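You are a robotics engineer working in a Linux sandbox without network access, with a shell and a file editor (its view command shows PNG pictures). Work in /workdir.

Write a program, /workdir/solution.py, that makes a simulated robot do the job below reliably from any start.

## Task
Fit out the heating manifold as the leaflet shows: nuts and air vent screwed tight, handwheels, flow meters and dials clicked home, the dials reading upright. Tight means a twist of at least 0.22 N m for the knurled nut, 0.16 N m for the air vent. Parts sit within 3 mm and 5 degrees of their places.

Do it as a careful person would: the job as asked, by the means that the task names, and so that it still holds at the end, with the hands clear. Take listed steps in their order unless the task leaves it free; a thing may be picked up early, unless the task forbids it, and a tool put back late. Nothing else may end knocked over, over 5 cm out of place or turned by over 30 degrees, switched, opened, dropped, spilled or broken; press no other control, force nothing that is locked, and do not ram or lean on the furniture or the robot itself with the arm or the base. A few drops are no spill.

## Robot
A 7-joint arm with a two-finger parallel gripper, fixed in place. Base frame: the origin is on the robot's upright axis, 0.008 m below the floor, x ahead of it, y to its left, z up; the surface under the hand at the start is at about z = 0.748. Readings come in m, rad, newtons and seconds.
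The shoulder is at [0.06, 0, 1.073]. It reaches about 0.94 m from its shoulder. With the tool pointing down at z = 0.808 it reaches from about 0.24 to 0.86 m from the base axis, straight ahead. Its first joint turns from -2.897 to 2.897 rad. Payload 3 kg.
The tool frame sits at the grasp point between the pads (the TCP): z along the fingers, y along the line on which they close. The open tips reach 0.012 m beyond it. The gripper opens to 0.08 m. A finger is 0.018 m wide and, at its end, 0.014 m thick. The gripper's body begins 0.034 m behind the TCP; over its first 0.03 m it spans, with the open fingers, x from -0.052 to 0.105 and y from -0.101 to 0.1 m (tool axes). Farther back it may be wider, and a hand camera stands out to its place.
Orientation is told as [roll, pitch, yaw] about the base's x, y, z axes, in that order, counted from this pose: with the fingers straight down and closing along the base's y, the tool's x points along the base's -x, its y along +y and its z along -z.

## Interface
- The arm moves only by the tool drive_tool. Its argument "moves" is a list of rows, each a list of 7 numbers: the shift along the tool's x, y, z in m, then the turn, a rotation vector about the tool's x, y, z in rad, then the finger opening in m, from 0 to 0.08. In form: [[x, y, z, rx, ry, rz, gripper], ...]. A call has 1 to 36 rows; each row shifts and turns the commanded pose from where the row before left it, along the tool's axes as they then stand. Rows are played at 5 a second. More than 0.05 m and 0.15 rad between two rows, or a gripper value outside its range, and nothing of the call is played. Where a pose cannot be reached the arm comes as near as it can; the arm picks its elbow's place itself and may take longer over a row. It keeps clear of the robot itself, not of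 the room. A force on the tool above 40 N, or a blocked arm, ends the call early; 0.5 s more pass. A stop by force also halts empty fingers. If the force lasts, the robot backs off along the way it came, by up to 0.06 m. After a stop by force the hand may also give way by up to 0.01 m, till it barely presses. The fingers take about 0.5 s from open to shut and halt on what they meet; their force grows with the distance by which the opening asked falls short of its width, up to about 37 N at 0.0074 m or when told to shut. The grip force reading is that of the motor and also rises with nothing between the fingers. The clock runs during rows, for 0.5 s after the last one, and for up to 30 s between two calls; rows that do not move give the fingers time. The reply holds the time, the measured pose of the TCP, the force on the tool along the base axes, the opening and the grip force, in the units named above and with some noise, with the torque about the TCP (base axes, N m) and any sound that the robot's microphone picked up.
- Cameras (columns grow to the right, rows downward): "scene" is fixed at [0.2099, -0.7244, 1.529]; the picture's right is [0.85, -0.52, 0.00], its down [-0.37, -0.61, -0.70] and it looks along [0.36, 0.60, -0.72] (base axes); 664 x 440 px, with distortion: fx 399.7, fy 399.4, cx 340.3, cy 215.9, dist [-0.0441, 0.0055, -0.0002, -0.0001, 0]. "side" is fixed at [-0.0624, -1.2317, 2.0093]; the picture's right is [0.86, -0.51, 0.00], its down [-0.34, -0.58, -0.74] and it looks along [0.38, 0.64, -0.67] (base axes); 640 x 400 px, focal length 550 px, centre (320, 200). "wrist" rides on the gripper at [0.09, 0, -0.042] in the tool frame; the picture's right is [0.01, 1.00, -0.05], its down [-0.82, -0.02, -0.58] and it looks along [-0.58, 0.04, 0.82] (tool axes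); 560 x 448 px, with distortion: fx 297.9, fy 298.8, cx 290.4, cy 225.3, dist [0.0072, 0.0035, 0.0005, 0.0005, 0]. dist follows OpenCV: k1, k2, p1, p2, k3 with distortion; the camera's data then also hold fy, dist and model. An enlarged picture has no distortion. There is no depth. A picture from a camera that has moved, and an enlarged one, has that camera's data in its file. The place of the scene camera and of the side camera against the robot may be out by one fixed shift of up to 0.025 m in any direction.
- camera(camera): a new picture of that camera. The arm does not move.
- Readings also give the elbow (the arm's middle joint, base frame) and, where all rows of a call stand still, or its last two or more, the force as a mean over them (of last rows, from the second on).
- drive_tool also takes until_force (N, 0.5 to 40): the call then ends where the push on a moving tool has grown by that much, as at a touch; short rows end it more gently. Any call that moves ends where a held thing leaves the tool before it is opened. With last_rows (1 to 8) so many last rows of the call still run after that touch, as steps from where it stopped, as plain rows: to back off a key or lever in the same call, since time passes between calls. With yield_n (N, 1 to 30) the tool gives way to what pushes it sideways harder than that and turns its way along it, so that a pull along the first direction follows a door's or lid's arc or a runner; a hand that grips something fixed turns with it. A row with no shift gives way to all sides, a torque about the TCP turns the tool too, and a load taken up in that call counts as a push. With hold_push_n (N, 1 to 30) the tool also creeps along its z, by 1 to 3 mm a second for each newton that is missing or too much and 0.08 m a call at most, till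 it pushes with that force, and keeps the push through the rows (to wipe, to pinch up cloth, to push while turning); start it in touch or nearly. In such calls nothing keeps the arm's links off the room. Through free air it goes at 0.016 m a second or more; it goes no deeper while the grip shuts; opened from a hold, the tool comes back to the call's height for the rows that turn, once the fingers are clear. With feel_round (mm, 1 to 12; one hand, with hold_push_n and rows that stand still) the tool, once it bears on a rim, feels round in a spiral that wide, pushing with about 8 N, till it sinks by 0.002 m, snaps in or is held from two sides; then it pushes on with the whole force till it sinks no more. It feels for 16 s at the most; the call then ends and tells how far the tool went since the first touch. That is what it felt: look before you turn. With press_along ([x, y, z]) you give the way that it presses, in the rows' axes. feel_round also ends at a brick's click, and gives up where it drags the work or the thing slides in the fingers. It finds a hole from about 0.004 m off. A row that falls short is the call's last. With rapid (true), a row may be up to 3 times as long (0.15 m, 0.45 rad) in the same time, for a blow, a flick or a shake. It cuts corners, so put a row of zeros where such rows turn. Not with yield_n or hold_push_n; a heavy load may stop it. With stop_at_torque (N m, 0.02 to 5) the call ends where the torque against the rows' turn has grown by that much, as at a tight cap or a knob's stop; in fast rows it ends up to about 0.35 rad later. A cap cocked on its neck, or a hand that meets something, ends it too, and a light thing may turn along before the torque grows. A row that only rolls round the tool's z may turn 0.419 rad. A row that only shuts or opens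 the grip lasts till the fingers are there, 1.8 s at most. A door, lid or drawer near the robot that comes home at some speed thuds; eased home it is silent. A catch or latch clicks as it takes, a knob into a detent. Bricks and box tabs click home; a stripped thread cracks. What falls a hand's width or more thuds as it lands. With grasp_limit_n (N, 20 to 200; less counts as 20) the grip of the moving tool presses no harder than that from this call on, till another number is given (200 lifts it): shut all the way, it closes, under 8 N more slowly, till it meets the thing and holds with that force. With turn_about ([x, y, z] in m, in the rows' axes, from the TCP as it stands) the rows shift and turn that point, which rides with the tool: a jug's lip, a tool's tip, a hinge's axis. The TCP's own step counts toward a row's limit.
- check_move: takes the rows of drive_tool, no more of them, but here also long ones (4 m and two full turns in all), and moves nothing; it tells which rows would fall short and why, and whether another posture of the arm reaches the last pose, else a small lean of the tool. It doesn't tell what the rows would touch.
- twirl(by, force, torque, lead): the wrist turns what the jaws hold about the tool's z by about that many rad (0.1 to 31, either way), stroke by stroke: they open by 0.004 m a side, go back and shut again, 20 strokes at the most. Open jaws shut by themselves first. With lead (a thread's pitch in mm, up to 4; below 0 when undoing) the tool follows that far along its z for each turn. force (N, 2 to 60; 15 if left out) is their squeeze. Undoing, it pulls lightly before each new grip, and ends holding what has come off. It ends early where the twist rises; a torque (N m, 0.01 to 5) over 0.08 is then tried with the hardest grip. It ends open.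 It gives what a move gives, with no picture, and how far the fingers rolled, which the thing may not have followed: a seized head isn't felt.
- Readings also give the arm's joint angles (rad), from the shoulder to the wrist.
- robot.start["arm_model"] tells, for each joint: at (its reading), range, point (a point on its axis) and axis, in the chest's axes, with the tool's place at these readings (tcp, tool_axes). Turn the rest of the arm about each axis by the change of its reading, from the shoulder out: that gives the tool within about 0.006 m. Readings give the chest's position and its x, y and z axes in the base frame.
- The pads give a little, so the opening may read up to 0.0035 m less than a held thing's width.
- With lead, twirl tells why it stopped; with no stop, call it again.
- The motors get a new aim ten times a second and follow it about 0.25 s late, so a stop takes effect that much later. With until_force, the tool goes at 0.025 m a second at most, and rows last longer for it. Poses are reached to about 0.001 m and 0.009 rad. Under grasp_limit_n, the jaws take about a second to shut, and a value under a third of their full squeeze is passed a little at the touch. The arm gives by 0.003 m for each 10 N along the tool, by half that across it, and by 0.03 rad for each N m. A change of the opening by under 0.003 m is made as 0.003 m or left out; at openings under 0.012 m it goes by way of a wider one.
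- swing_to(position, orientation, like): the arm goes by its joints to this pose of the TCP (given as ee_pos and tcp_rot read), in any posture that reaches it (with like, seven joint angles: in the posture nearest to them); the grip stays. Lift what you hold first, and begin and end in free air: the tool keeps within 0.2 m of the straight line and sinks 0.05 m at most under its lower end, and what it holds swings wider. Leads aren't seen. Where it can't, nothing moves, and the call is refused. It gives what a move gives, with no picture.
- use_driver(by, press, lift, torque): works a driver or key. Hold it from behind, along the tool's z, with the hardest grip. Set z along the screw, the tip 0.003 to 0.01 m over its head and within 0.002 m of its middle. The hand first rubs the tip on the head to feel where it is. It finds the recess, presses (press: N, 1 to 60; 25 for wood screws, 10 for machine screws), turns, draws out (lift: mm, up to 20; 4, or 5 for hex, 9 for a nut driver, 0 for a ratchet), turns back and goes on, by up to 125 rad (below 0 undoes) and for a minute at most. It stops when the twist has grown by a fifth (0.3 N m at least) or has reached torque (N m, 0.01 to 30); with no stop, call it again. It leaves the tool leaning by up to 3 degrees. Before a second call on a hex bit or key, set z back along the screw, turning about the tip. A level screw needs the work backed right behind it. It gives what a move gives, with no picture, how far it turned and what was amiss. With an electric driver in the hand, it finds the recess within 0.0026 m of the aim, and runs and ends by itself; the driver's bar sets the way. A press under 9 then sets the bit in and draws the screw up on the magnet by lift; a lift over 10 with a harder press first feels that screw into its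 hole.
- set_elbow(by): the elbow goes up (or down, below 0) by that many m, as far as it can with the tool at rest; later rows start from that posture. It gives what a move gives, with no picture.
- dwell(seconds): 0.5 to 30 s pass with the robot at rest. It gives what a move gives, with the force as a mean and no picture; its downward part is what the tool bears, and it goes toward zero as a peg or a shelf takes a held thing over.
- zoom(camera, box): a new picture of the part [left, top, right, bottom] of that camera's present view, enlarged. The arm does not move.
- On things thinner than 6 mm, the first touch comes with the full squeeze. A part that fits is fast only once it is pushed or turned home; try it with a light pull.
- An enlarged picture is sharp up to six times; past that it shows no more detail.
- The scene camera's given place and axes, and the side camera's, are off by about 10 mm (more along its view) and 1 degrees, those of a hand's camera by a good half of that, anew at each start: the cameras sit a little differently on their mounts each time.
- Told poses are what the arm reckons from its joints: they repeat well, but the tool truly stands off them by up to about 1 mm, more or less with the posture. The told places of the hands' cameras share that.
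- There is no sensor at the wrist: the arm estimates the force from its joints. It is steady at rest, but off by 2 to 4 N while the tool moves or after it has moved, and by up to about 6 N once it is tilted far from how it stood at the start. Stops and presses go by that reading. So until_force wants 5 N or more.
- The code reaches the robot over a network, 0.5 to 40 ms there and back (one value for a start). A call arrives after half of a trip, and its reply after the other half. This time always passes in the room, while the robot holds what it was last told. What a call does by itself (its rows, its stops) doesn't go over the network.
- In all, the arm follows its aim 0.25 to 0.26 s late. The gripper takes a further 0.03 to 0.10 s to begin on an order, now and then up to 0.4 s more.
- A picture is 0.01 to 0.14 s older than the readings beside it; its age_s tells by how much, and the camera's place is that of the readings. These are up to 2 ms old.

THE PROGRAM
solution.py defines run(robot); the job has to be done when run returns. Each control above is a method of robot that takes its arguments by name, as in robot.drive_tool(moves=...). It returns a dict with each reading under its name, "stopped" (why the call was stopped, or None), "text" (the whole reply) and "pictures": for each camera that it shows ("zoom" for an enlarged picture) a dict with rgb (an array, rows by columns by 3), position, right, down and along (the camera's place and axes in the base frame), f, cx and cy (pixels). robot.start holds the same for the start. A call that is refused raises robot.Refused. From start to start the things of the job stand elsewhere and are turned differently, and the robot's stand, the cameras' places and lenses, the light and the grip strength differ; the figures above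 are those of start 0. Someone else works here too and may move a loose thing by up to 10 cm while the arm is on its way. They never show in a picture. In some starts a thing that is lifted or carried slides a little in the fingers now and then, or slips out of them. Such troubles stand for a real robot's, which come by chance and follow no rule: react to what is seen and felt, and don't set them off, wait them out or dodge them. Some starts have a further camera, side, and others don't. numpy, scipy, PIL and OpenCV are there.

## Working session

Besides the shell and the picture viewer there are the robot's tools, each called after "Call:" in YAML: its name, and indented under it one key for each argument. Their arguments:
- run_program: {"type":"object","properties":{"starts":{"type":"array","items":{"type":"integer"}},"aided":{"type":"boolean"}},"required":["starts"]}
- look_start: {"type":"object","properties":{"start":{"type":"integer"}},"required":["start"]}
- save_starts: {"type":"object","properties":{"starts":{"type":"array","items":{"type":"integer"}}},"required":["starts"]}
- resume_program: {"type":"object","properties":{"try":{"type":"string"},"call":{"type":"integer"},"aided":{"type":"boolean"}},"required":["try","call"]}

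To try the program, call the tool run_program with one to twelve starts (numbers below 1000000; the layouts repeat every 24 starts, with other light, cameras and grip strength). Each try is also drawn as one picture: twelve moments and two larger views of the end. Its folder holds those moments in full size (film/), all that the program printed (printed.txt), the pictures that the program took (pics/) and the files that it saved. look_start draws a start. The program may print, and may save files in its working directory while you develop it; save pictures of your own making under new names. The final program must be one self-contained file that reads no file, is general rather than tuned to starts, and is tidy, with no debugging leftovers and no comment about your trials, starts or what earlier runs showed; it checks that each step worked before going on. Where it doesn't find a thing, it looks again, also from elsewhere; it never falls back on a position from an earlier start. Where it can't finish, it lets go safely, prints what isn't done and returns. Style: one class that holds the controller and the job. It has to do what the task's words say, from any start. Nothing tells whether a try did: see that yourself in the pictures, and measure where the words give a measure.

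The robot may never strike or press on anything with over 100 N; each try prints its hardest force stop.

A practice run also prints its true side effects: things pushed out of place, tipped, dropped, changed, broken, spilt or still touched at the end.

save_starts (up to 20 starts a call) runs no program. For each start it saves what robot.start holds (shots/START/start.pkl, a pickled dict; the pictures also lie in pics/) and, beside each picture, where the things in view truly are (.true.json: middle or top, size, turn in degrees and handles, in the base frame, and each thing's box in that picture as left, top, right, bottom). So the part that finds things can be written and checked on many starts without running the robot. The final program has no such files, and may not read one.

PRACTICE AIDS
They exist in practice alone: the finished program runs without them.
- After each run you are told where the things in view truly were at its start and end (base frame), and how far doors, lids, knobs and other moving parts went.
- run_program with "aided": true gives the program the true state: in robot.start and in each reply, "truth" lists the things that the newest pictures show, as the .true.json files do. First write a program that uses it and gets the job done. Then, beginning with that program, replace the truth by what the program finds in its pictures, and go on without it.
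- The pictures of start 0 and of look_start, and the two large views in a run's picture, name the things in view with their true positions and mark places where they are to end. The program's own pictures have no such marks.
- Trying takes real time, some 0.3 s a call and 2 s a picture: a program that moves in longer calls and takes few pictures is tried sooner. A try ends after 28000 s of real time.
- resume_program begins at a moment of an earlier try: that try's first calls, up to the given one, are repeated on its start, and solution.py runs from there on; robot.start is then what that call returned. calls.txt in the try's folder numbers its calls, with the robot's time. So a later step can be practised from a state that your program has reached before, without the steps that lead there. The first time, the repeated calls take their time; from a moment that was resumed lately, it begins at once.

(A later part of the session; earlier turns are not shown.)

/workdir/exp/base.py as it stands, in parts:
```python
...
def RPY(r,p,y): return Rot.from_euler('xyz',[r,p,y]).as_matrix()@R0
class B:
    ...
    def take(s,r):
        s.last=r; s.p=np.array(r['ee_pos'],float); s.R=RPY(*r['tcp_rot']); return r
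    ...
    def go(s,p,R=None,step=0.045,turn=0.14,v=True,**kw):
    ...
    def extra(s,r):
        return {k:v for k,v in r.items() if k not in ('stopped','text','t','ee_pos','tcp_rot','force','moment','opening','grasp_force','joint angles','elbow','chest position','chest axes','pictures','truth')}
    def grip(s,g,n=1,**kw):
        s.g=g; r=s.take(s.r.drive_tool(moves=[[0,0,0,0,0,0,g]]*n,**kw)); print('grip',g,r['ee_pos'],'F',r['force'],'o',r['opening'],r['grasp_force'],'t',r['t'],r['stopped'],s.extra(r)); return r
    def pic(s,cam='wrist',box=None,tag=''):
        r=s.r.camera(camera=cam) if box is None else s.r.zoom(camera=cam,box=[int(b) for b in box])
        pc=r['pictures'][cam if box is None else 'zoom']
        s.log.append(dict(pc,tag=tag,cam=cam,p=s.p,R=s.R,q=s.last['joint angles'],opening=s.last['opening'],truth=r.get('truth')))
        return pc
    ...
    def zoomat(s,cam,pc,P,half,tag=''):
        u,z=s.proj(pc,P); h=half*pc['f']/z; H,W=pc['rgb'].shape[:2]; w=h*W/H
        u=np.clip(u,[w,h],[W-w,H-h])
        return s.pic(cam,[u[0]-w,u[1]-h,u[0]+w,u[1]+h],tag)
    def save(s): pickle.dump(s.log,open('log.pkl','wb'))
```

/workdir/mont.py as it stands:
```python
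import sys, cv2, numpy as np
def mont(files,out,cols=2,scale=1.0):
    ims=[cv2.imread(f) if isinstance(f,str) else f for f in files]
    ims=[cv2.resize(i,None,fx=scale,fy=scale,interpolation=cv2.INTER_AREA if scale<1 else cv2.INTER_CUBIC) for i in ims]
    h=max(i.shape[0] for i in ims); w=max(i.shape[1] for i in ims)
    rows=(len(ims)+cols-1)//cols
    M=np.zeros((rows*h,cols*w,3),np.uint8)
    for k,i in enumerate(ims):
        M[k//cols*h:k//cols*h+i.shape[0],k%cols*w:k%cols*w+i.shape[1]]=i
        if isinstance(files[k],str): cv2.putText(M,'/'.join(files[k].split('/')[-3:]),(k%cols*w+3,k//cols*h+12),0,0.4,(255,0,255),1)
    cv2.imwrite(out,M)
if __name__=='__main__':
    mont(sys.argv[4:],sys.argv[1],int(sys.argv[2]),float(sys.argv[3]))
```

View /workdir/tmp/a.png

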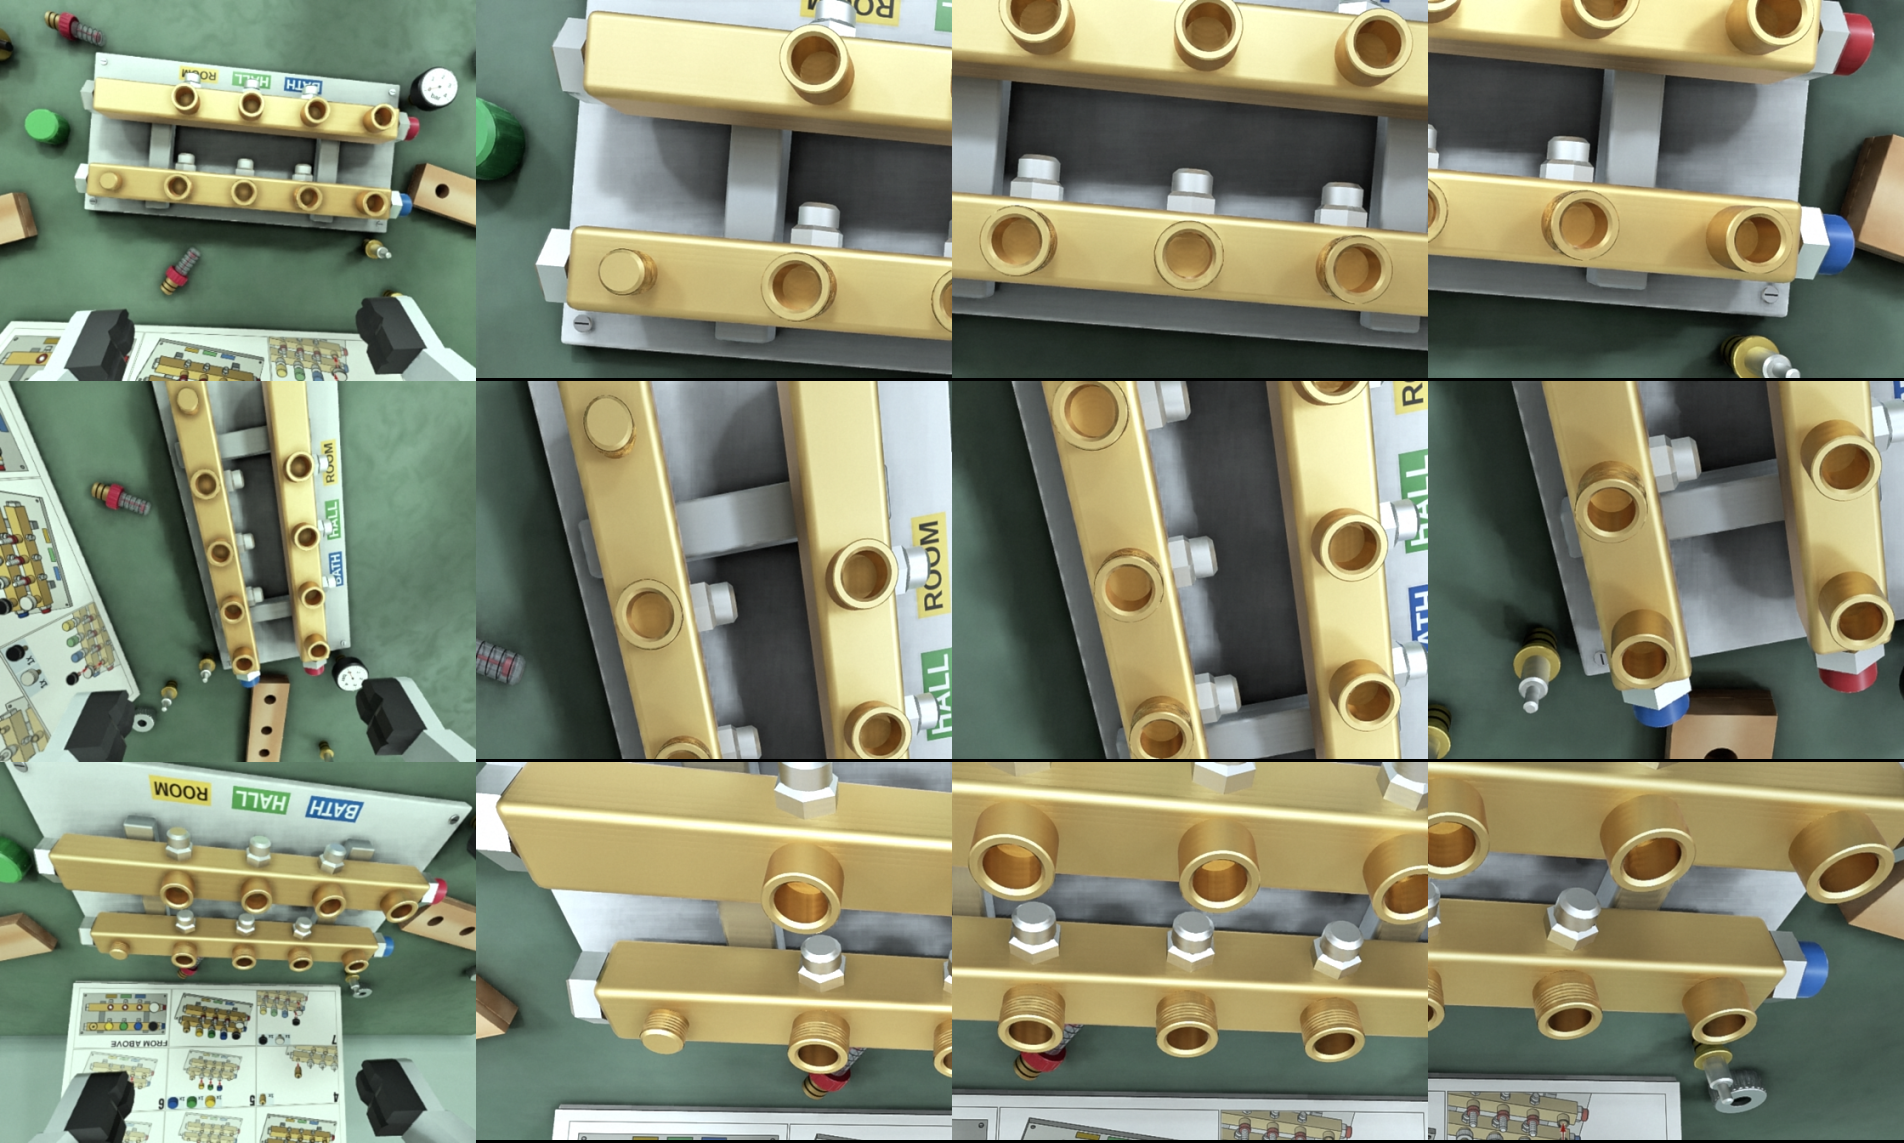

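```bash
cd /workdir; cat > vt.py <<'E'
import numpy as np, cv2, pickle
from scipy.spatial.transform import Rotation as Rot
from scipy.optimize import least_squares
from mont import mont
np.set_printoptions(precision=4,suppress=True,linewidth=170)
def pose(pc,c=np.zeros(6)):
    R=np.c_[pc['right'],pc['down'],pc['along']]; U,_,V=np.linalg.svd(R); R=U@V
    return pc['position']+R@c[:3], R@Rot.from_rotvec(c[3:]).as_matrix()
def K(pc): return np.array([[pc['f'],0,pc['cx']-.5],[0,pc.get('fy',pc['f']),pc['cy']-.5],[0,0,1]]), np.array(pc.get('dist',np.zeros(5)),float)
def proj(pc,P,c=np.zeros(6)):
    p,R=pose(pc,c); P=np.asarray(P,float); d=(P-p)@R
    x,y=d[...,0]/d[...,2],d[...,1]/d[...,2]
    M,(k1,k2,p1,p2,k3)=K(pc); r=x*x+y*y; g=1+r*(k1+r*(k2+r*k3))
    return np.stack([M[0,0]*(x*g+2*p1*x*y+p2*(r+2*x*x))+M[0,2],M[1,1]*(y*g+p1*(r+2*y*y)+2*p2*x*y)+M[1,2]],-1)
def ray(pc,u,c=np.zeros(6)):
    p,R=pose(pc,c); M,D=K(pc); n=cv2.undistortPoints(np.array(u,float).reshape(-1,1,2),M,D).reshape(-1,2)
    d=np.c_[n,np.ones(len(n))]@R.T; return p,d/np.linalg.norm(d,axis=1)[:,None]
def onz(pc,u,z,c=np.zeros(6)):
    p,d=ray(pc,u,c); return p+d*((z-p[2])/d[:,2])[:,None]
def tri(obs,c=np.zeros(6)):
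    A=np.zeros((3,3));b=np.zeros(3)
    for pc,u in obs:
        p,d=ray(pc,u,c); M=np.eye(3)-np.outer(d,d); A+=M;b+=M@p
    return np.linalg.solve(A,b)
def ortho(pc,O,ex,ey,nx,ny,res,c=np.zeros(6)):
    X,Y=np.meshgrid(np.arange(-nx,nx+1)*res,np.arange(-ny,ny+1)*res)
    u=proj(pc,O+X[...,None]*np.array(ex)+Y[...,None]*np.array(ey),c).astype(np.float32)
    return cv2.remap(pc['rgb'],u[...,0],u[...,1],cv2.INTER_CUBIC)
def grid(im,res,step=0.005,lab=2):
    im=np.ascontiguousarray(im[...,::-1]); ny,nx=im.shape[0]//2,im.shape[1]//2; ov=im.copy()
    for k in range(-100,101):
        q=int(round(k*step/res))
        cv2.line(ov,(nx+q,0),(nx+q,2*ny),(255,0,255) if k%lab==0 else (255,255,0),1);cv2.line(ov,(0,ny+q),(2*nx,ny+q),(255,0,255) if k%lab==0 else (255,255,0),1)
    im=cv2.addWeighted(im,.7,ov,.3,0)
    for k in range(-100,101,lab):
        q=int(round(k*step/res)); cv2.putText(im,str(round(k*step*1000)),(nx+q-8,10),0,.35,(255,255,255));cv2.putText(im,str(-round(k*step*1000)),(0,ny+q+3),0,.35,(255,255,255))
    return im
E
cat > cal0.py <<'E'
from vt import *
L=pickle.load(open('runs/004_start0/log.pkl','rb'))[3:]
A=np.array([[382,117],[316,110],[251,103],[185,96],[374,203],[309,197],[243,191],[177,185],[108,181]])/.85
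Bv=(np.array([[316,650],[313,596],[307,536],[300,466],[243,664],[232,611],[220,553],[205,484],[187,401]])-[0,381])/.85
Cv=(np.array([[401,909],[329,904],[255,900],[176,895],[357,966],[301,964],[244,962],[184,960],[117,951]])-[0,762])/.85
P=np.array([tri([(L[0],a),(L[8],b),(L[20],c)]) for a,b,c in zip(A,Bv,Cv)]); print(P)
c=np.zeros(6)
def f(x): return np.concatenate([(proj(L[i],x[6:].reshape(-1,3),x[:6])-U).ravel() for i,U in ((0,A),(8,Bv),(20,Cv))])
x=least_squares(f,np.r_[c,P.ravel()]).x; c=x[:6];P=x[6:].reshape(-1,3);print(c,P,f(x).std())
def rim(pc,Q,c):
    a=np.linspace(0,2*np.pi,72,endpoint=False); r=np.arange(0.0068,0.0102,0.0001); e=np.c_[np.cos(a),np.sin(a),0*a]
    g=cv2.GaussianBlur(pc['rgb'].astype(np.float32).mean(2),(0,0),1); Q=Q.copy()
    for it in range(3):
        u=proj(pc,Q+e[:,None]*r[None,:,None],c).astype(np.float32)
        if u.min()<2 or u[...,0].max()>557 or u[...,1].max()>442: return None
        d=np.gradient(cv2.remap(g,u[...,0],u[...,1],cv2.INTER_CUBIC),axis=1); rr=r[d.argmax(1)]
        s=least_squares(lambda v:rr-v[2]-e[:,:2]@v[:2],[0,0,.0085],loss='cauchy',f_scale=1.5e-4).x; Q[:2]+=s[:2]
    return proj(pc,Q,c),s[2]
for it in range(2):
    obs=[(i,k,*r) for i,pc in enumerate(L) if pc['tag']=='manz' for k in range(8) if (r:=rim(pc,P[k],c))]
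    def f(x): return np.concatenate([(proj(L[i],x[6+3*k:9+3*k],x[:6])-u)*np.linalg.norm(P[k]-L[i]['position'])/L[i]['f']*1000 for i,k,u,_ in obs])
    x=least_squares(f,np.r_[c,P[:8].ravel()],loss='soft_l1',f_scale=.2).x; c=x[:6];P[:8]=x[6:].reshape(-1,3)
print(c,P,f(x).std(),len(obs),np.median([o[3] for o in obs]))
r=f(x).reshape(-1,2)
for v in range(7): print(v,r[[o[0]//4==v for o in obs]].mean(0),r[[o[0]//4==v for o in obs]].std(0))
ex=P[3]+P[7]-P[0]-P[4]; ex[2]=0; ex/=np.linalg.norm(ex); ey=np.cross([0,0,1],ex); O=(P[2]+P[6])/2; O[2]=.748
print(O,ex,((P-O)@np.c_[ex,ey,[0,0,1]])*1000)
pickle.dump((c,P,O,ex,ey),open('tmp/cal0.pkl','wb'))
E
python3 cal0.py
```

```text
[[ 0.5865  0.0317  0.8202]
 [ 0.5784 -0.0333  0.8214]
 [ 0.572  -0.0951  0.8227]
 [ 0.5657 -0.1558  0.8235]
 [ 0.6683  0.0225  0.8222]
 [ 0.6611 -0.0417  0.8226]
 [ 0.654  -0.1035  0.8237]
 [ 0.6473 -0.1643  0.8244]
 [ 0.6416 -0.2294  0.8159]]
[-0.0021 -0.0051  0.0786  0.0135 -0.0024 -0.0039] [[ 0.6003 -0.0097  0.8139]
 [ 0.5949 -0.055   0.8149]
 [ 0.5905 -0.0981  0.816 ]
 [ 0.5862 -0.1405  0.8167]
 [ 0.6573 -0.016   0.8148]
 [ 0.6525 -0.0607  0.8154]
 [ 0.6477 -0.1038  0.8163]
 [ 0.6433 -0.1463  0.8168]
 [ 0.6394 -0.1919  0.8108]] 0.48143721326706596
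[ 0.0014  0.0001  0.0789  0.0452 -0.0205 -0.0158] [[ 0.599  -0.0111  0.8127]
 [ 0.5946 -0.0559  0.8141]
 [ 0.5898 -0.099   0.8149]
 [ 0.5867 -0.14    0.82  ]
 [ 0.6582 -0.0153  0.8124]
 [ 0.652  -0.0605  0.8153]
 [ 0.6473 -0.1037  0.8165]
 [ 0.6449 -0.146   0.8177]
 [ 0.6394 -0.1919  0.8108]] 1.0187495019709107 60 0.008173069622051318
0 [-0.5247  0.1637] [1.191 0.931]
1 [0.3776 0.0464] [0.5488 0.8353]
2 [0.1763 0.188 ] [0.607 0.759]
3 [ 0.2548 -0.1445] [0.8439 0.4765]
4 [-0.5165  0.0813] [1.7429 1.2468]
5 [-0.6639  0.0042] [0.9681 1.0415]
6 [-0.0919  0.429 ] [1.198  0.7065]
[ 0.6185 -0.1013  0.748 ] [-0.0982 -0.9952  0.    ] [[-87.9177 -28.2892  64.6885]
 [-42.8559 -28.2975  66.051 ]
 [  0.4933 -28.8428  66.8867]
 [ 41.5811 -27.8926  71.9612]
 [-89.4814  31.0365  64.4241]
 [-43.9574  29.2815  67.291 ]
 [ -0.4933  28.8428  68.5296]
 [ 41.8447  30.64    69.7164]
 [ 88.0894  29.6469  62.7696]]
```

```bash
cd /workdir; sed -i 's/for i,U in ((0,A),(8,Bv),(20,Cv))\])/for i,U in ((0,A),(8,Bv),(20,Cv))]+[x[2:3]*1000])/; s/for i,k,u,_ in obs\])/for i,k,u,_ in obs]+[x[2:3]*1000,[0]])/; s/^r=f(x).reshape(-1,2)/r=f(x).reshape(-1,2)[:-1]/' cal0.py; python3 cal0.py
```

```text
[[ 0.5865  0.0317  0.8202]
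 [ 0.5784 -0.0333  0.8214]
 [ 0.572  -0.0951  0.8227]
 [ 0.5657 -0.1558  0.8235]
 [ 0.6683  0.0225  0.8222]
 [ 0.6611 -0.0417  0.8226]
 [ 0.654  -0.1035  0.8237]
 [ 0.6473 -0.1643  0.8244]
 [ 0.6416 -0.2294  0.8159]]
[-0.0035  0.004   0.      0.0122  0.002  -0.0089] [[ 0.5871  0.0294  0.8201]
 [ 0.5798 -0.0358  0.8217]
 [ 0.574  -0.0977  0.8233]
 [ 0.5682 -0.1586  0.8242]
 [ 0.6691  0.0207  0.8215]
 [ 0.6625 -0.0436  0.8225]
 [ 0.656  -0.1054  0.8239]
 [ 0.65   -0.1664  0.8248]
 [ 0.6447 -0.2315  0.8163]] 0.500543155127595
[-0.0042 -0.0005  0.0066 -0.0027  0.0034 -0.0076] [[ 0.5872  0.0237  0.823 ]
 [ 0.581  -0.0375  0.8223]
 [ 0.5755 -0.0973  0.8228]
 [ 0.5696 -0.1572  0.8233]
 [ 0.6674  0.0165  0.8223]
 [ 0.6613 -0.0454  0.8225]
 [ 0.6553 -0.1052  0.8227]
 [ 0.6493 -0.1649  0.8233]
 [ 0.6447 -0.2315  0.8163]] 0.6695083182952302 66 0.008526364673774833
0 [ 0.4034 -0.0973] [0.3097 0.1945]
1 [-0.0772 -0.1304] [0.0992 0.2306]
2 [-0.0739  0.3964] [0.1569 0.2708]
3 [0.1127 0.6657] [0.3526 0.4906]
4 [ 0.0741 -0.4335] [0.2194 0.2292]
5 [ 0.0963 -0.2034] [0.1473 0.2267]
6 [-0.1687  0.0852] [0.1343 0.1127]
[ 0.6154 -0.1012  0.748 ] [-0.0979 -0.9952  0.    ] [[-121.6215  -40.3238   74.97  ]
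 [ -60.0471  -40.4079   74.2747]
 [  -0.0575  -40.1205   74.823 ]
 [  60.1468  -40.1187   75.2745]
 [-122.2182   40.2253   74.3483]
 [ -60.0844   40.2175   74.4908]
 [   0.0575   40.1205   74.6711]
 [  60.0274   40.0202   75.3273]
 [ 126.7565   41.9583   68.2777]]
```

```bash
cd /workdir; cat >> cal0.py <<'E'
M=np.array([[x,y,.075] for y in(-.04,.04) for x in(-.12,-.06,0,.06)])
def W(v): return v[:3]+v[4]*M@Rot.from_euler('z',v[3]).as_matrix().T
v=np.r_[O,np.arctan2(ex[1],ex[0]),1]
for it in range(2):
    obs=[(i,k,*r) for i,pc in enumerate(L) if pc['tag']=='manz' for k in range(8) if (r:=rim(pc,W(v)[k],c))]
    def f(x): return np.concatenate([(proj(L[i],W(x[6:])[k],x[:6])-u)*np.linalg.norm(P[k]-L[i]['position'])/L[i]['f']*1000 for i,k,u,_ in obs]+[[(x[-1]-1)*1e4,0]])
    x=least_squares(f,np.r_[c,v]).x; c=x[:6];v=x[6:]
print('----',c,v,f(x).std()); r=f(x).reshape(-1,2)[:-1]
for j in range(7): print(j,r[[o[0]//4==j for o in obs]].mean(0),r[[o[0]//4==j for o in obs]].std(0))
O=v[:3];ex=np.array([np.cos(v[3]),np.sin(v[3]),0]);ey=np.cross([0,0,1],ex)
pickle.dump((c,P,O,ex,ey),open('tmp/cal0.pkl','wb'))
def loc(P): return (P-O)@np.c_[ex,ey,[0,0,1]]*1000
ix={0:0,1:1,2:2,3:3,4:8,5:9,6:10,7:11,8:20,9:21,10:22,11:23}
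def T(*pts): return loc(tri([(L[ix[int(y//381)*4+int(x//476)]],[x%476/.85,y%381/.85]) for x,y in pts],c))
print('screw FL',T((393,92),(341,643),(454,819)),'RL',T((1770,295),(1601,658)))
print('plate FL',T((401,85),(351,648),(470,802)),'RL',T((1787,316),(1585,675)))
print('stud',T((621,271),(609,423),(661,1036)))
print('nipple',T((819,204),(736,604),(821,950)))
mont([grid(ortho(L[0],O+[0,0,z],ex,-ey,450,250,.0004,c),.0004,.01) for z in (.008,.06)]+[grid(ortho(L[4],O+[0,0,.008],ex,-ey,450,250,.0004,c),.0004,.01),grid(ortho(L[20],O+[0,0,.05]-.056*ey,ex,[0,0,-1],450,250,.0004,c),.0004,.01)],'tmp/a.png',2,1)
E
python3 cal0.py | sed -n '/----/,$p'
```

```text
---- [-0.0024 -0.0012  0.0086 -0.0052 -0.0038 -0.003 ] [ 0.6155 -0.1009  0.7479 -1.6743  1.    ] 0.5032507352273234
0 [ 0.4079 -0.099 ] [0.6962 0.2613]
1 [-0.0797 -0.0889] [0.5111 0.316 ]
2 [-0.2061  0.2859] [0.264  0.5424]
3 [0.0543 0.2697] [0.4954 0.8064]
4 [ 0.1351 -0.3037] [0.56   0.1725]
5 [ 0.096  -0.1394] [0.4682 0.2144]
6 [-0.2236  0.0053] [0.3376 0.475 ]
screw FL [-166.035   -87.8543   10.9265] RL [-163.8597   65.4006   12.9149]
plate FL [-176.7335  -99.95      6.6864] RL [-174.556    74.9078    9.3592]
stud [122.6351  39.9627  69.2219]
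nipple [59.3144  7.4277 47.6472]
```

View /workdir/tmp/a.png

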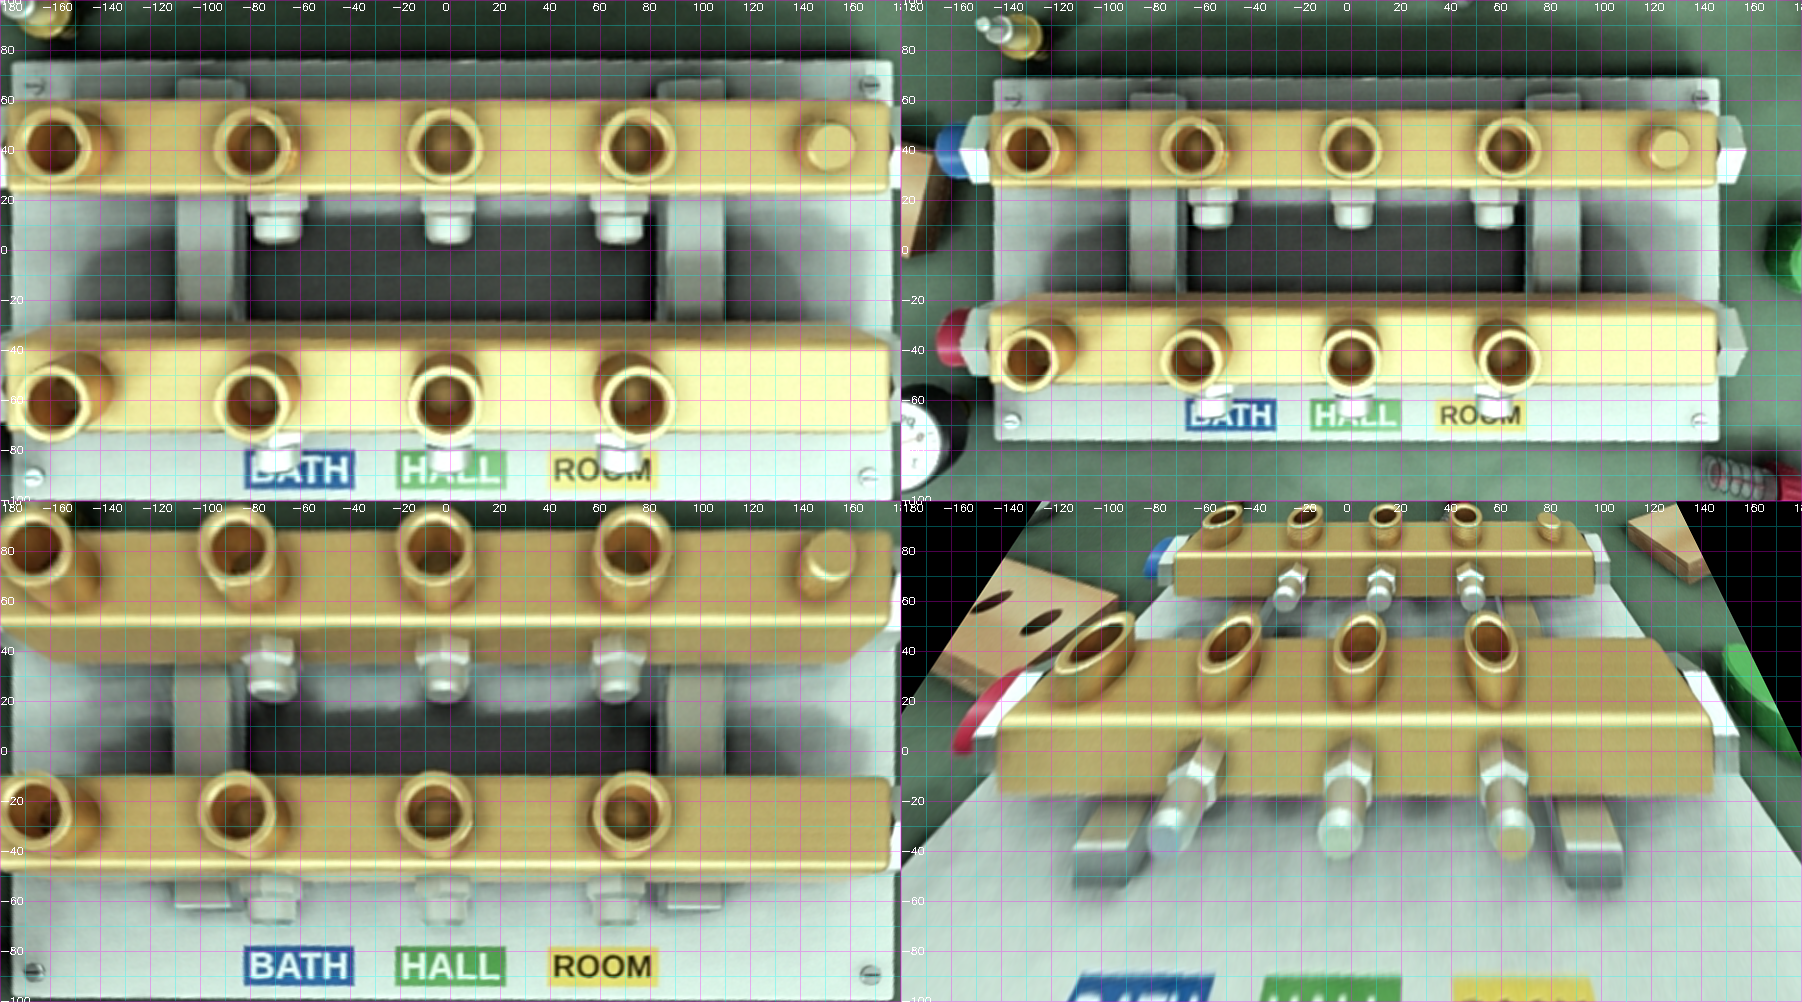

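```bash
cd /workdir; sed -i 's/for x in(-.12,/for x in(-.122,/' cal0.py; python3 cal0.py | sed -n '/----/,$p'
cat >> exp/base.py <<'E'
    def truth(s,name,near=None):
        T=[t for t in s.r.camera(camera='scene')['truth'] if t['name']==name]
        if near is not None: T.sort(key=lambda t:np.linalg.norm(np.array(t['centre'])[:2]-near[:2]))
        return T[0]
    def at(s,p,R=None,**kw):
        R=s.R if R is None else R
        s.go(p,R,v=False,**kw); s.take(s.r.dwell(seconds=0.5)); s.go(p,R,v=False); r=s.take(s.r.dwell(seconds=0.5))
        print('at',np.round(p,4),np.round((s.p-p)*1000,1),r['force'],r['opening'])
    def show(s,r):
        s.take(r); print('   >',r['t'],r['ee_pos'],r['tcp_rot'],'F',r['force'],'M',r['moment'],'o',r['opening'],r['grasp_force'],r['stopped'],s.extra(r)); return r
    def dz(s,d,n=1,**kw):
        return s.show(s.r.drive_tool(moves=[[0,0,d/n,0,0,0,s.g]]*n,**kw))
E
sed -i "s/'pictures','truth')/'pictures','truth',\"joints allow a turn about the tool's z of\")/" exp/base.py
```

```text
---- [-0.0037 -0.0006  0.0072 -0.0035  0.0013  0.0006] [ 0.6154 -0.1011  0.7479 -1.6775  1.    ] 0.3710128934618301
0 [ 0.3198 -0.2527] [0.4274 0.1957]
1 [-0.0328 -0.1699] [0.1229 0.1538]
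2 [-0.2303  0.4752] [0.192  0.3624]
3 [0.0285 0.4885] [0.2829 0.5124]
4 [ 0.1485 -0.4429] [0.2956 0.3509]
5 [ 0.094 -0.231] [0.0788 0.1771]
6 [-0.2073  0.0385] [0.1159 0.1824]
screw FL [-167.8291  -88.9699   10.6654] RL [-169.4467   66.2904    6.3786]
plate FL [-178.7249 -101.2336    6.327 ] RL [-181.0521   76.1762    1.8595]
stud [122.9729  40.3188  68.9292]
nipple [59.373   7.4631 47.507 ]
```

```bash
cd /workdir; cat > exp/m0.py <<'E'
O=np.array([0.6154,-0.1011,0.748]); TH=-1.672
ex=np.array([np.cos(TH),np.sin(TH),0]);ey=np.cross([0,0,1],ex); Z=np.array([0,0,1.])
def MP(x,y,z): return O+x*ex+y*ey+z*Z
Y0=TH+np.pi/2
def view(b,C,R,d=0.2,half=0.04,tag='',full=True):
    cam=C-d*(R@np.array([-0.50,0.04,0.87]))
    b.go(cam-R@np.array([0.09,0,-0.042]),R,v=False); b.take(b.r.dwell(seconds=0.5))
    pc=b.pic(tag=tag+'_full'); b.zoomat('wrist',pc,C,half,tag)
def held(b,tag):
    b.take(b.r.dwell(seconds=0.5)); b.pic('wrist',[140,224,420,448],tag)
E
cat > exp/e2.py <<'E'
def run(robot):
    b=B(robot); sc=robot.start['pictures']['scene']
    for name,near,yaw,pitch in (('air vent',[0,0],-0.3,0.5),('air vent',[0,0],1.0,-0.2),('flow meter',[.47,-.5],0,0.5),('blue handwheel',[0,0],0,-0.3),('dial thermometer',[0,0],0,-0.55),('dial thermometer',[0,0],0,0.52),('pressure gauge',[0,0],0,0.52),('pressure gauge',[0,0],0,-0.55),('knurled nut',[.5,.2],0,-0.3),('valve insert',[.6,.26],0,-0.55)):
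        t=b.truth(name,np.array(near)); C=np.array(t['centre']); print(t)
        if np.linalg.norm((C-b.p)[:2])>0.2: b.go([*b.p[:2],0.97],v=False); b.go([*C[:2],0.97],RPY(0,0,0),v=False)
        view(b,C,RPY(0,pitch,yaw),0.24,0.036,name)
    R=RPY(0,0,Y0)
    C=np.array(b.truth('valve insert',np.array([.6,.26]))['centre']); b.g=0.035
    b.go([*C[:2],0.9],R); b.at([*C[:2],0.748+0.037]); held(b,'pre'); b.grip(0,2); b.go([*C[:2],0.88]); held(b,'insert')
    b.at(MP(-.06,.04,.075+.037+.006)); held(b,'over')
    b.dz(0.03,10,until_force=8); held(b,'in'); b.zoomat('scene',sc,MP(-.06,.04,.09),.05)
    b.dz(0.006,6,until_force=15)
    b.grip(0.035); b.go(b.p+[0,0,.04]); held(b,'placed')
    C=np.array(b.truth('knurled nut',np.array([.5,.2]))['centre']); b.g=0.055
    b.go([*C[:2],0.9],R); b.at([*C[:2],0.748+0.014]); b.grip(0,2); b.go([*C[:2],0.89]); held(b,'nut')
    b.at(MP(-.06,.04,.075+.034+.014+.005)); held(b,'over')
    b.dz(0.06,20,until_force=8); held(b,'on')
    b.show(robot.twirl(by=6.28,force=20,torque=0.3,lead=1.5)); held(b,'tw')
    b.show(robot.twirl(by=25,force=20,torque=0.3,lead=1.5)); held(b,'tw')
    b.g=0.055; b.go(b.p+[0,0,.06]); b.go(b.p,R); held(b,'done'); b.zoomat('scene',sc,MP(-.06,.04,.09),.05)
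    print(b.truth('knurled nut',MP(-.06,.04,0)))
    C=np.array(b.truth('blue handwheel')['centre']); b.g=0.06
    b.go([*C[:2],0.9],R); C=np.array(b.truth('blue handwheel')['centre']); b.at([*C[:2],0.748+0.016]); b.grip(0,2); b.go([*C[:2],0.89]); held(b,'wheel')
    b.at(MP(-.06,.04,.075+.034+.016+.005)); held(b,'over')
    b.dz(0.04,20,until_force=6); held(b,'on')
    b.dz(0.012,12,until_force=25); held(b,'on')
    b.dz(-0.012,12,until_force=25)
    b.grip(0.06);b.go(b.p+[0,0,.04]); held(b,'done'); b.zoomat('scene',sc,MP(-.06,.04,.09),.05)
    b.save()
E
cat exp/base.py exp/m0.py exp/e2.py > solution.py
```

```text
(no output)
```

Call:
run_program:
  starts: [0]
  aided: true

```text
start 0: the program ran to its end; ended at 219 s after 141 calls; force stops 0; side effects: none; picture: runs/005_start0/film.png
truly, at the start (base frame, m): valve insert middle [0.727, 0.046, 0.77], turned -150.0 degrees; valve insert middle [0.79, 0.072, 0.77], turned 141.0 degrees; valve insert middle [0.605, 0.261, 0.77], turned 123.0 degrees; knurled nut middle [0.798, 0.294, 0.755], turned 23.0 degrees; knurled nut middle [0.504, 0.197, 0.755], turned 8.0 degrees; knurled nut middle [0.847, 0.111, 0.755], turned 170.0 degrees; blue handwheel middle [0.561, -0.478, 0.759], turned -93.0 degrees; green handwheel middle [0.578, -0.319, 0.759], turned -96.0 degrees; yellow handwheel middle [0.548, -0.397, 0.759], turned -95.0 degrees; flow meter middle [0.472, -0.283, 0.759], turned 150.0 degrees; flow meter middle [0.744, -0.178, 0.759], turned 139.0 degrees; flow meter middle [0.475, -0.503, 0.759], turned 11.0 degrees; pressure gauge middle [0.55, 0.108, 0.767], turned 68.0 degrees; dial thermometer middle [0.355, -0.475, 0.767], turned -15.0 degrees; air vent middle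 [0.487, -0.377, 0.764], turned -106.0 degrees; valve block middle [0.687, 0.196, 0.757], turned -110.0 degrees
truly, at the end (base frame, m): valve insert middle [0.727, 0.046, 0.77], turned -150.0 degrees; valve insert middle [0.79, 0.072, 0.77], turned 141.0 degrees; valve insert middle [0.662, -0.046, 0.831], turned 122.0 degrees; knurled nut middle [0.798, 0.294, 0.755], turned 23.0 degrees; knurled nut middle [0.662, -0.046, 0.823], turned -3.0 degrees; knurled nut middle [0.847, 0.111, 0.755], turned 170.0 degrees; blue handwheel middle [0.66, -0.045, 0.859], turned -90.0 degrees; green handwheel middle [0.578, -0.319, 0.759], turned -96.0 degrees; yellow handwheel middle [0.548, -0.397, 0.759], turned -95.0 degrees; flow meter middle [0.472, -0.283, 0.759], turned 150.0 degrees; flow meter middle [0.744, -0.178, 0.759], turned 139.0 degrees; flow meter middle [0.475, -0.503, 0.759], turned 11.0 degrees; pressure gauge middle [0.55, 0.108, 0.767], turned 68.0 degrees; dial thermometer middle [0.355, -0.475, 0.767], turned -15.0 degrees; air vent middle [0.487, -0.377, 0.764], turned -106.0 degrees; leaflet middle [0.916, -0.16, 0.887], turned -95.0 degrees
.16, 0.06, -1.18], 'fingers rolled': 6.283, 'strokes': 4}
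   > 182.1 [0.6623, -0.046, 0.8324] [-0.002, -0.003, -0.677] F [1.3, 1.3, 0.4] M [-0.09, 0.0, 0.02] o 0.048 0.0 the twist at the wrist rose to the torque asked for {'mean force': [1.32, 1.35, 0.2], 'fingers rolled': 13.928, 'strokes': 8}
go [ 0.6623 -0.046   0.8923] err [-0.2 -0.1 -0.5] [0. 0. 0.] F [1.3, -1.2, 0.2] M [0.08, 0.08, 0.11] o 0.0552 0.0 t 184.1 None {}
go [ 0.6621 -0.0461  0.8918] err [0.4 0.1 0.3] [ 0.003  -0.002  -0.0052] F [1.5, -0.6, -0.7] M [-0.08, 0.04, 0.0] o 0.0552 0.1 t 185.7 None {}
{'name': 'knurled nut', 'centre': [0.662, -0.046, 0.823], 'size': [0.032, 0.032, 0.015], 'yaw': -3.0, 'tilt': 0, 'foot_top_z': [0.816, 0.831]}
go [ 0.561 -0.478  0.9  ] err [ 0.6  1.2 -1.1] [ 0.      0.     -0.0042] F [0.1, -0.7, -0.7] M [0.08, -0.06, -0.05] o 0.0601 0.1 t 190.2 None {}
at [ 0.561 -0.478  0.764] [ 0.4 -0.3 -0.2] [0.6, -0.1, 0.3] 0.0601
grip 0 [0.5614, -0.4783, 0.7638] F [0.5, 0.0, 0.1] o 0.0332 37.5 t 196.6 None {'mean force': [0.61, -0.08, 0.24]}
go [ 0.561 -0.478  0.89 ] err [-0.1 -0.5  1.1] [0.    0.002 0.   ] F [0.5, 0.7, -1.9] M [-0.02, -0.06, -0.05] o 0.0332 36.8 t 197.7 None {}
at [ 0.6613 -0.0454  0.878 ] [-0.2  0.2 -0.1] [1.9, -1.4, -0.4] 0.0332
   > 208.0 [0.662, -0.0457, 0.8608] [-0.004, -0.002, -0.099] F [1.4, -1.4, 1.0] M [0.09, -0.02, 0.01] o 0.0332 37.4 stopped in row 11: the force on the tool changed by as much as was asked; the commanded pose now lies on the row's line, as far along as the tool got {'stopped in row 11': "the force on the tool changed by as much as was asked; the commanded pose now lies on the row's line, as far along as the tool got"}
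   > 212.1 [0.6624, -0.046, 0.8596] [-0.002, -0.005, -0.101] F [3.8, -2.8, 1.0] M [0.22, -0.1, 0.02] o 0.0332 37.1 stopped in row 12: the force on the tool changed by as much as was asked; the commanded pose now lies on the row's line, as far along as the tool got {'heard': 'snap', 'stopped in row 12': "the force on the tool changed by as much as was asked; the commanded pose now lies on the row's line, as far along as the tool got"}
   > 216.1 [0.6606, -0.0452, 0.8716] [-0.003, -0.002, -0.101] F [1.3, -1.4, -1.1] M [0.16, 0.07, 0.02] o 0.0332 37.0 None {'heard': 'pop'}
grip 0.06 [0.6607, -0.0451, 0.8715] F [1.2, -1.5, -0.9] o 0.0601 0.1 t 217.1 None {'mean force': [1.23, -1.38, -1.03]}
go [ 0.6607 -0.0451  0.9115] err [-0.2 -0.3  0.8] [0. 0. 0.] F [0.7, 0.5, -1.3] M [-0.05, -0.07, -0.05] o 0.0601 0.0 t 217.8 None {}
```

```bash
cd /workdir; D=$(ls -d runs/* | tail -1); cut -c1-330 $D/printed.txt | tail -n +11; cat > lm.py <<'E'
import pickle,sys,cv2,glob
from mont import mont
def lm(d,sel,out='tmp/a.png',cols=5,scale=.7):
    L=pickle.load(open(d+'/log.pkl','rb')); ims=[]
    for i,l in enumerate(L):
        if sel(i,l['tag']):
            im=l['rgb'][:,:,::-1].copy(); im=im[:,(im.shape[1]-560)//2:][:,:560].copy(); cv2.putText(im,f"{i} {l['tag']}",(5,20),0,.7,(255,0,255),2); ims.append(im)
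    mont(ims,out,cols,scale)
if __name__=='__main__':
    d=sorted(glob.glob('runs/*'))[-1]
    lm(d,eval('lambda i,t:'+sys.argv[1]),cols=int(sys.argv[2]),scale=float(sys.argv[3]))
E
python3 lm.py "'full' not in t" 6 0.58
```

```text
go [0.605 0.261 0.9  ] err [0.3 0.1 1.3] [ 0.003  -0.     -0.0012] F [0.9, -0.4, -1.4] M [0.0, 0.04, 0.02] o 0.0353 0.0 t 40.5 None {}
at [0.605 0.261 0.785] [0.5 0.1 0. ] [0.0, -1.0, 0.0] 0.0353
grip 0 [0.6052, 0.2606, 0.7844] F [0.2, -0.1, -0.4] o 0.0112 37.1 t 46.7 None {'mean force': [-0.17, -0.32, 0.12]}
go [0.605 0.261 0.88 ] err [-0.6  0.   0.3] [ 0.002  0.002 -0.   ] F [0.0, -0.2, -1.9] M [0.05, -0.03, -0.05] o 0.0112 36.9 t 47.9 None {}
at [ 0.6613 -0.0454  0.866 ] [-0.2  0.3  0.6] [0.9, -0.5, -0.7] 0.0112
   > 57.1 [0.6621, -0.0459, 0.845] [0.0, 0.0, -0.099] F [0.5, -0.6, 2.5] M [-0.02, -0.1, 0.01] o 0.0112 37.1 stopped in row 9: the force on the tool changed by as much as was asked; the commanded pose now lies on the row's line, as far along as the tool got {'stopped in row 9': "the force on the tool changed by as much as was as
   > 60.0 [0.6621, -0.046, 0.8449] [0.0, -0.004, -0.1] F [-1.8, -1.4, 13.2] M [0.03, -0.03, 0.08] o 0.0112 37.1 None {}
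grip 0.035 [0.6621, -0.0459, 0.8448] F [0.2, -0.4, 1.5] o 0.0353 0.1 t 61.4 None {'mean force': [0.4, -0.32, 1.52]}
go [ 0.6621 -0.0459  0.8848] err [-0.8  0.9 -6. ] [0.002 0.    0.   ] F [0.6, -1.4, -0.2] M [0.16, -0.05, -0.06] o 0.0353 0.1 t 62.1 None {}
go [0.504 0.197 0.9  ] err [ 0.3  0.1 -0.7] [ 0.002  -0.002  -0.0022] F [0.4, -1.1, 0.2] M [0.07, -0.02, -0.08] o 0.0552 0.0 t 65.4 None {}
at [0.504 0.197 0.762] [ 0.4 -0.8  0. ] [0.4, 0.4, -0.1] 0.0552
grip 0 [0.5047, 0.1966, 0.762] F [0.6, 0.7, -0.2] o 0.031 37.0 t 70.7 None {'mean force': [0.34, 0.36, -0.24]}
go [0.504 0.197 0.89 ] err [-0.4  0.4  0.4] [ 0.002  0.001 -0.001] F [-0.1, -0.7, -1.9] M [0.15, -0.07, -0.07] o 0.031 37.2 t 71.8 None {}
at [ 0.6613 -0.0454  0.876 ] [-0.5 -0.4  0.3] [-0.1, -0.9, -0.3] 0.031
   > 82.4 [0.6627, -0.0461, 0.8348] [-0.004, -0.004, -0.096] F [3.0, -0.6, 0.4] M [0.01, -0.14, 0.12] o 0.031 37.1 stopped in row 16: the force on the tool changed by as much as was asked; the commanded pose now lies on the row's line, as far along as the tool got {'stopped in row 16': "the force on the tool changed by as much a
   > 111.9 [0.6624, -0.0461, 0.8337] [-0.009, 0.002, -0.098] F [-0.1, 0.0, -1.1] M [-0.05, -0.1, -0.03] o 0.048 0.1 None {'mean force': [-0.16, 0.06, -1.18], 'fingers rolled': 6.283, 'strokes': 4}
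   > 182.1 [0.6623, -0.046, 0.8324] [-0.002, -0.003, -0.677] F [1.3, 1.3, 0.4] M [-0.09, 0.0, 0.02] o 0.048 0.0 the twist at the wrist rose to the torque asked for {'mean force': [1.32, 1.35, 0.2], 'fingers rolled': 13.928, 'strokes': 8}
go [ 0.6623 -0.046   0.8923] err [-0.2 -0.1 -0.5] [0. 0. 0.] F [1.3, -1.2, 0.2] M [0.08, 0.08, 0.11] o 0.0552 0.0 t 184.1 None {}
go [ 0.6621 -0.0461  0.8918] err [0.4 0.1 0.3] [ 0.003  -0.002  -0.0052] F [1.5, -0.6, -0.7] M [-0.08, 0.04, 0.0] o 0.0552 0.1 t 185.7 None {}
{'name': 'knurled nut', 'centre': [0.662, -0.046, 0.823], 'size': [0.032, 0.032, 0.015], 'yaw': -3.0, 'tilt': 0, 'foot_top_z': [0.816, 0.831]}
go [ 0.561 -0.478  0.9  ] err [ 0.6  1.2 -1.1] [ 0.      0.     -0.0042] F [0.1, -0.7, -0.7] M [0.08, -0.06, -0.05] o 0.0601 0.1 t 190.2 None {}
at [ 0.561 -0.478  0.764] [ 0.4 -0.3 -0.2] [0.6, -0.1, 0.3] 0.0601
grip 0 [0.5614, -0.4783, 0.7638] F [0.5, 0.0, 0.1] o 0.0332 37.5 t 196.6 None {'mean force': [0.61, -0.08, 0.24]}
go [ 0.561 -0.478  0.89 ] err [-0.1 -0.5  1.1] [0.    0.002 0.   ] F [0.5, 0.7, -1.9] M [-0.02, -0.06, -0.05] o 0.0332 36.8 t 197.7 None {}
at [ 0.6613 -0.0454  0.878 ] [-0.2  0.2 -0.1] [1.9, -1.4, -0.4] 0.0332
   > 208.0 [0.662, -0.0457, 0.8608] [-0.004, -0.002, -0.099] F [1.4, -1.4, 1.0] M [0.09, -0.02, 0.01] o 0.0332 37.4 stopped in row 11: the force on the tool changed by as much as was asked; the commanded pose now lies on the row's line, as far along as the tool got {'stopped in row 11': "the force on the tool changed by as much 
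   > 212.1 [0.6624, -0.046, 0.8596] [-0.002, -0.005, -0.101] F [3.8, -2.8, 1.0] M [0.22, -0.1, 0.02] o 0.0332 37.1 stopped in row 12: the force on the tool changed by as much as was asked; the commanded pose now lies on the row's line, as far along as the tool got {'heard': 'snap', 'stopped in row 12': "the force on the tool cha
   > 216.1 [0.6606, -0.0452, 0.8716] [-0.003, -0.002, -0.101] F [1.3, -1.4, -1.1] M [0.16, 0.07, 0.02] o 0.0332 37.0 None {'heard': 'pop'}
grip 0.06 [0.6607, -0.0451, 0.8715] F [1.2, -1.5, -0.9] o 0.0601 0.1 t 217.1 None {'mean force': [1.23, -1.38, -1.03]}
go [ 0.6607 -0.0451  0.9115] err [-0.2 -0.3  0.8] [0. 0. 0.] F [0.7, 0.5, -1.3] M [-0.05, -0.07, -0.05] o 0.0601 0.0 t 217.8 None {}
```

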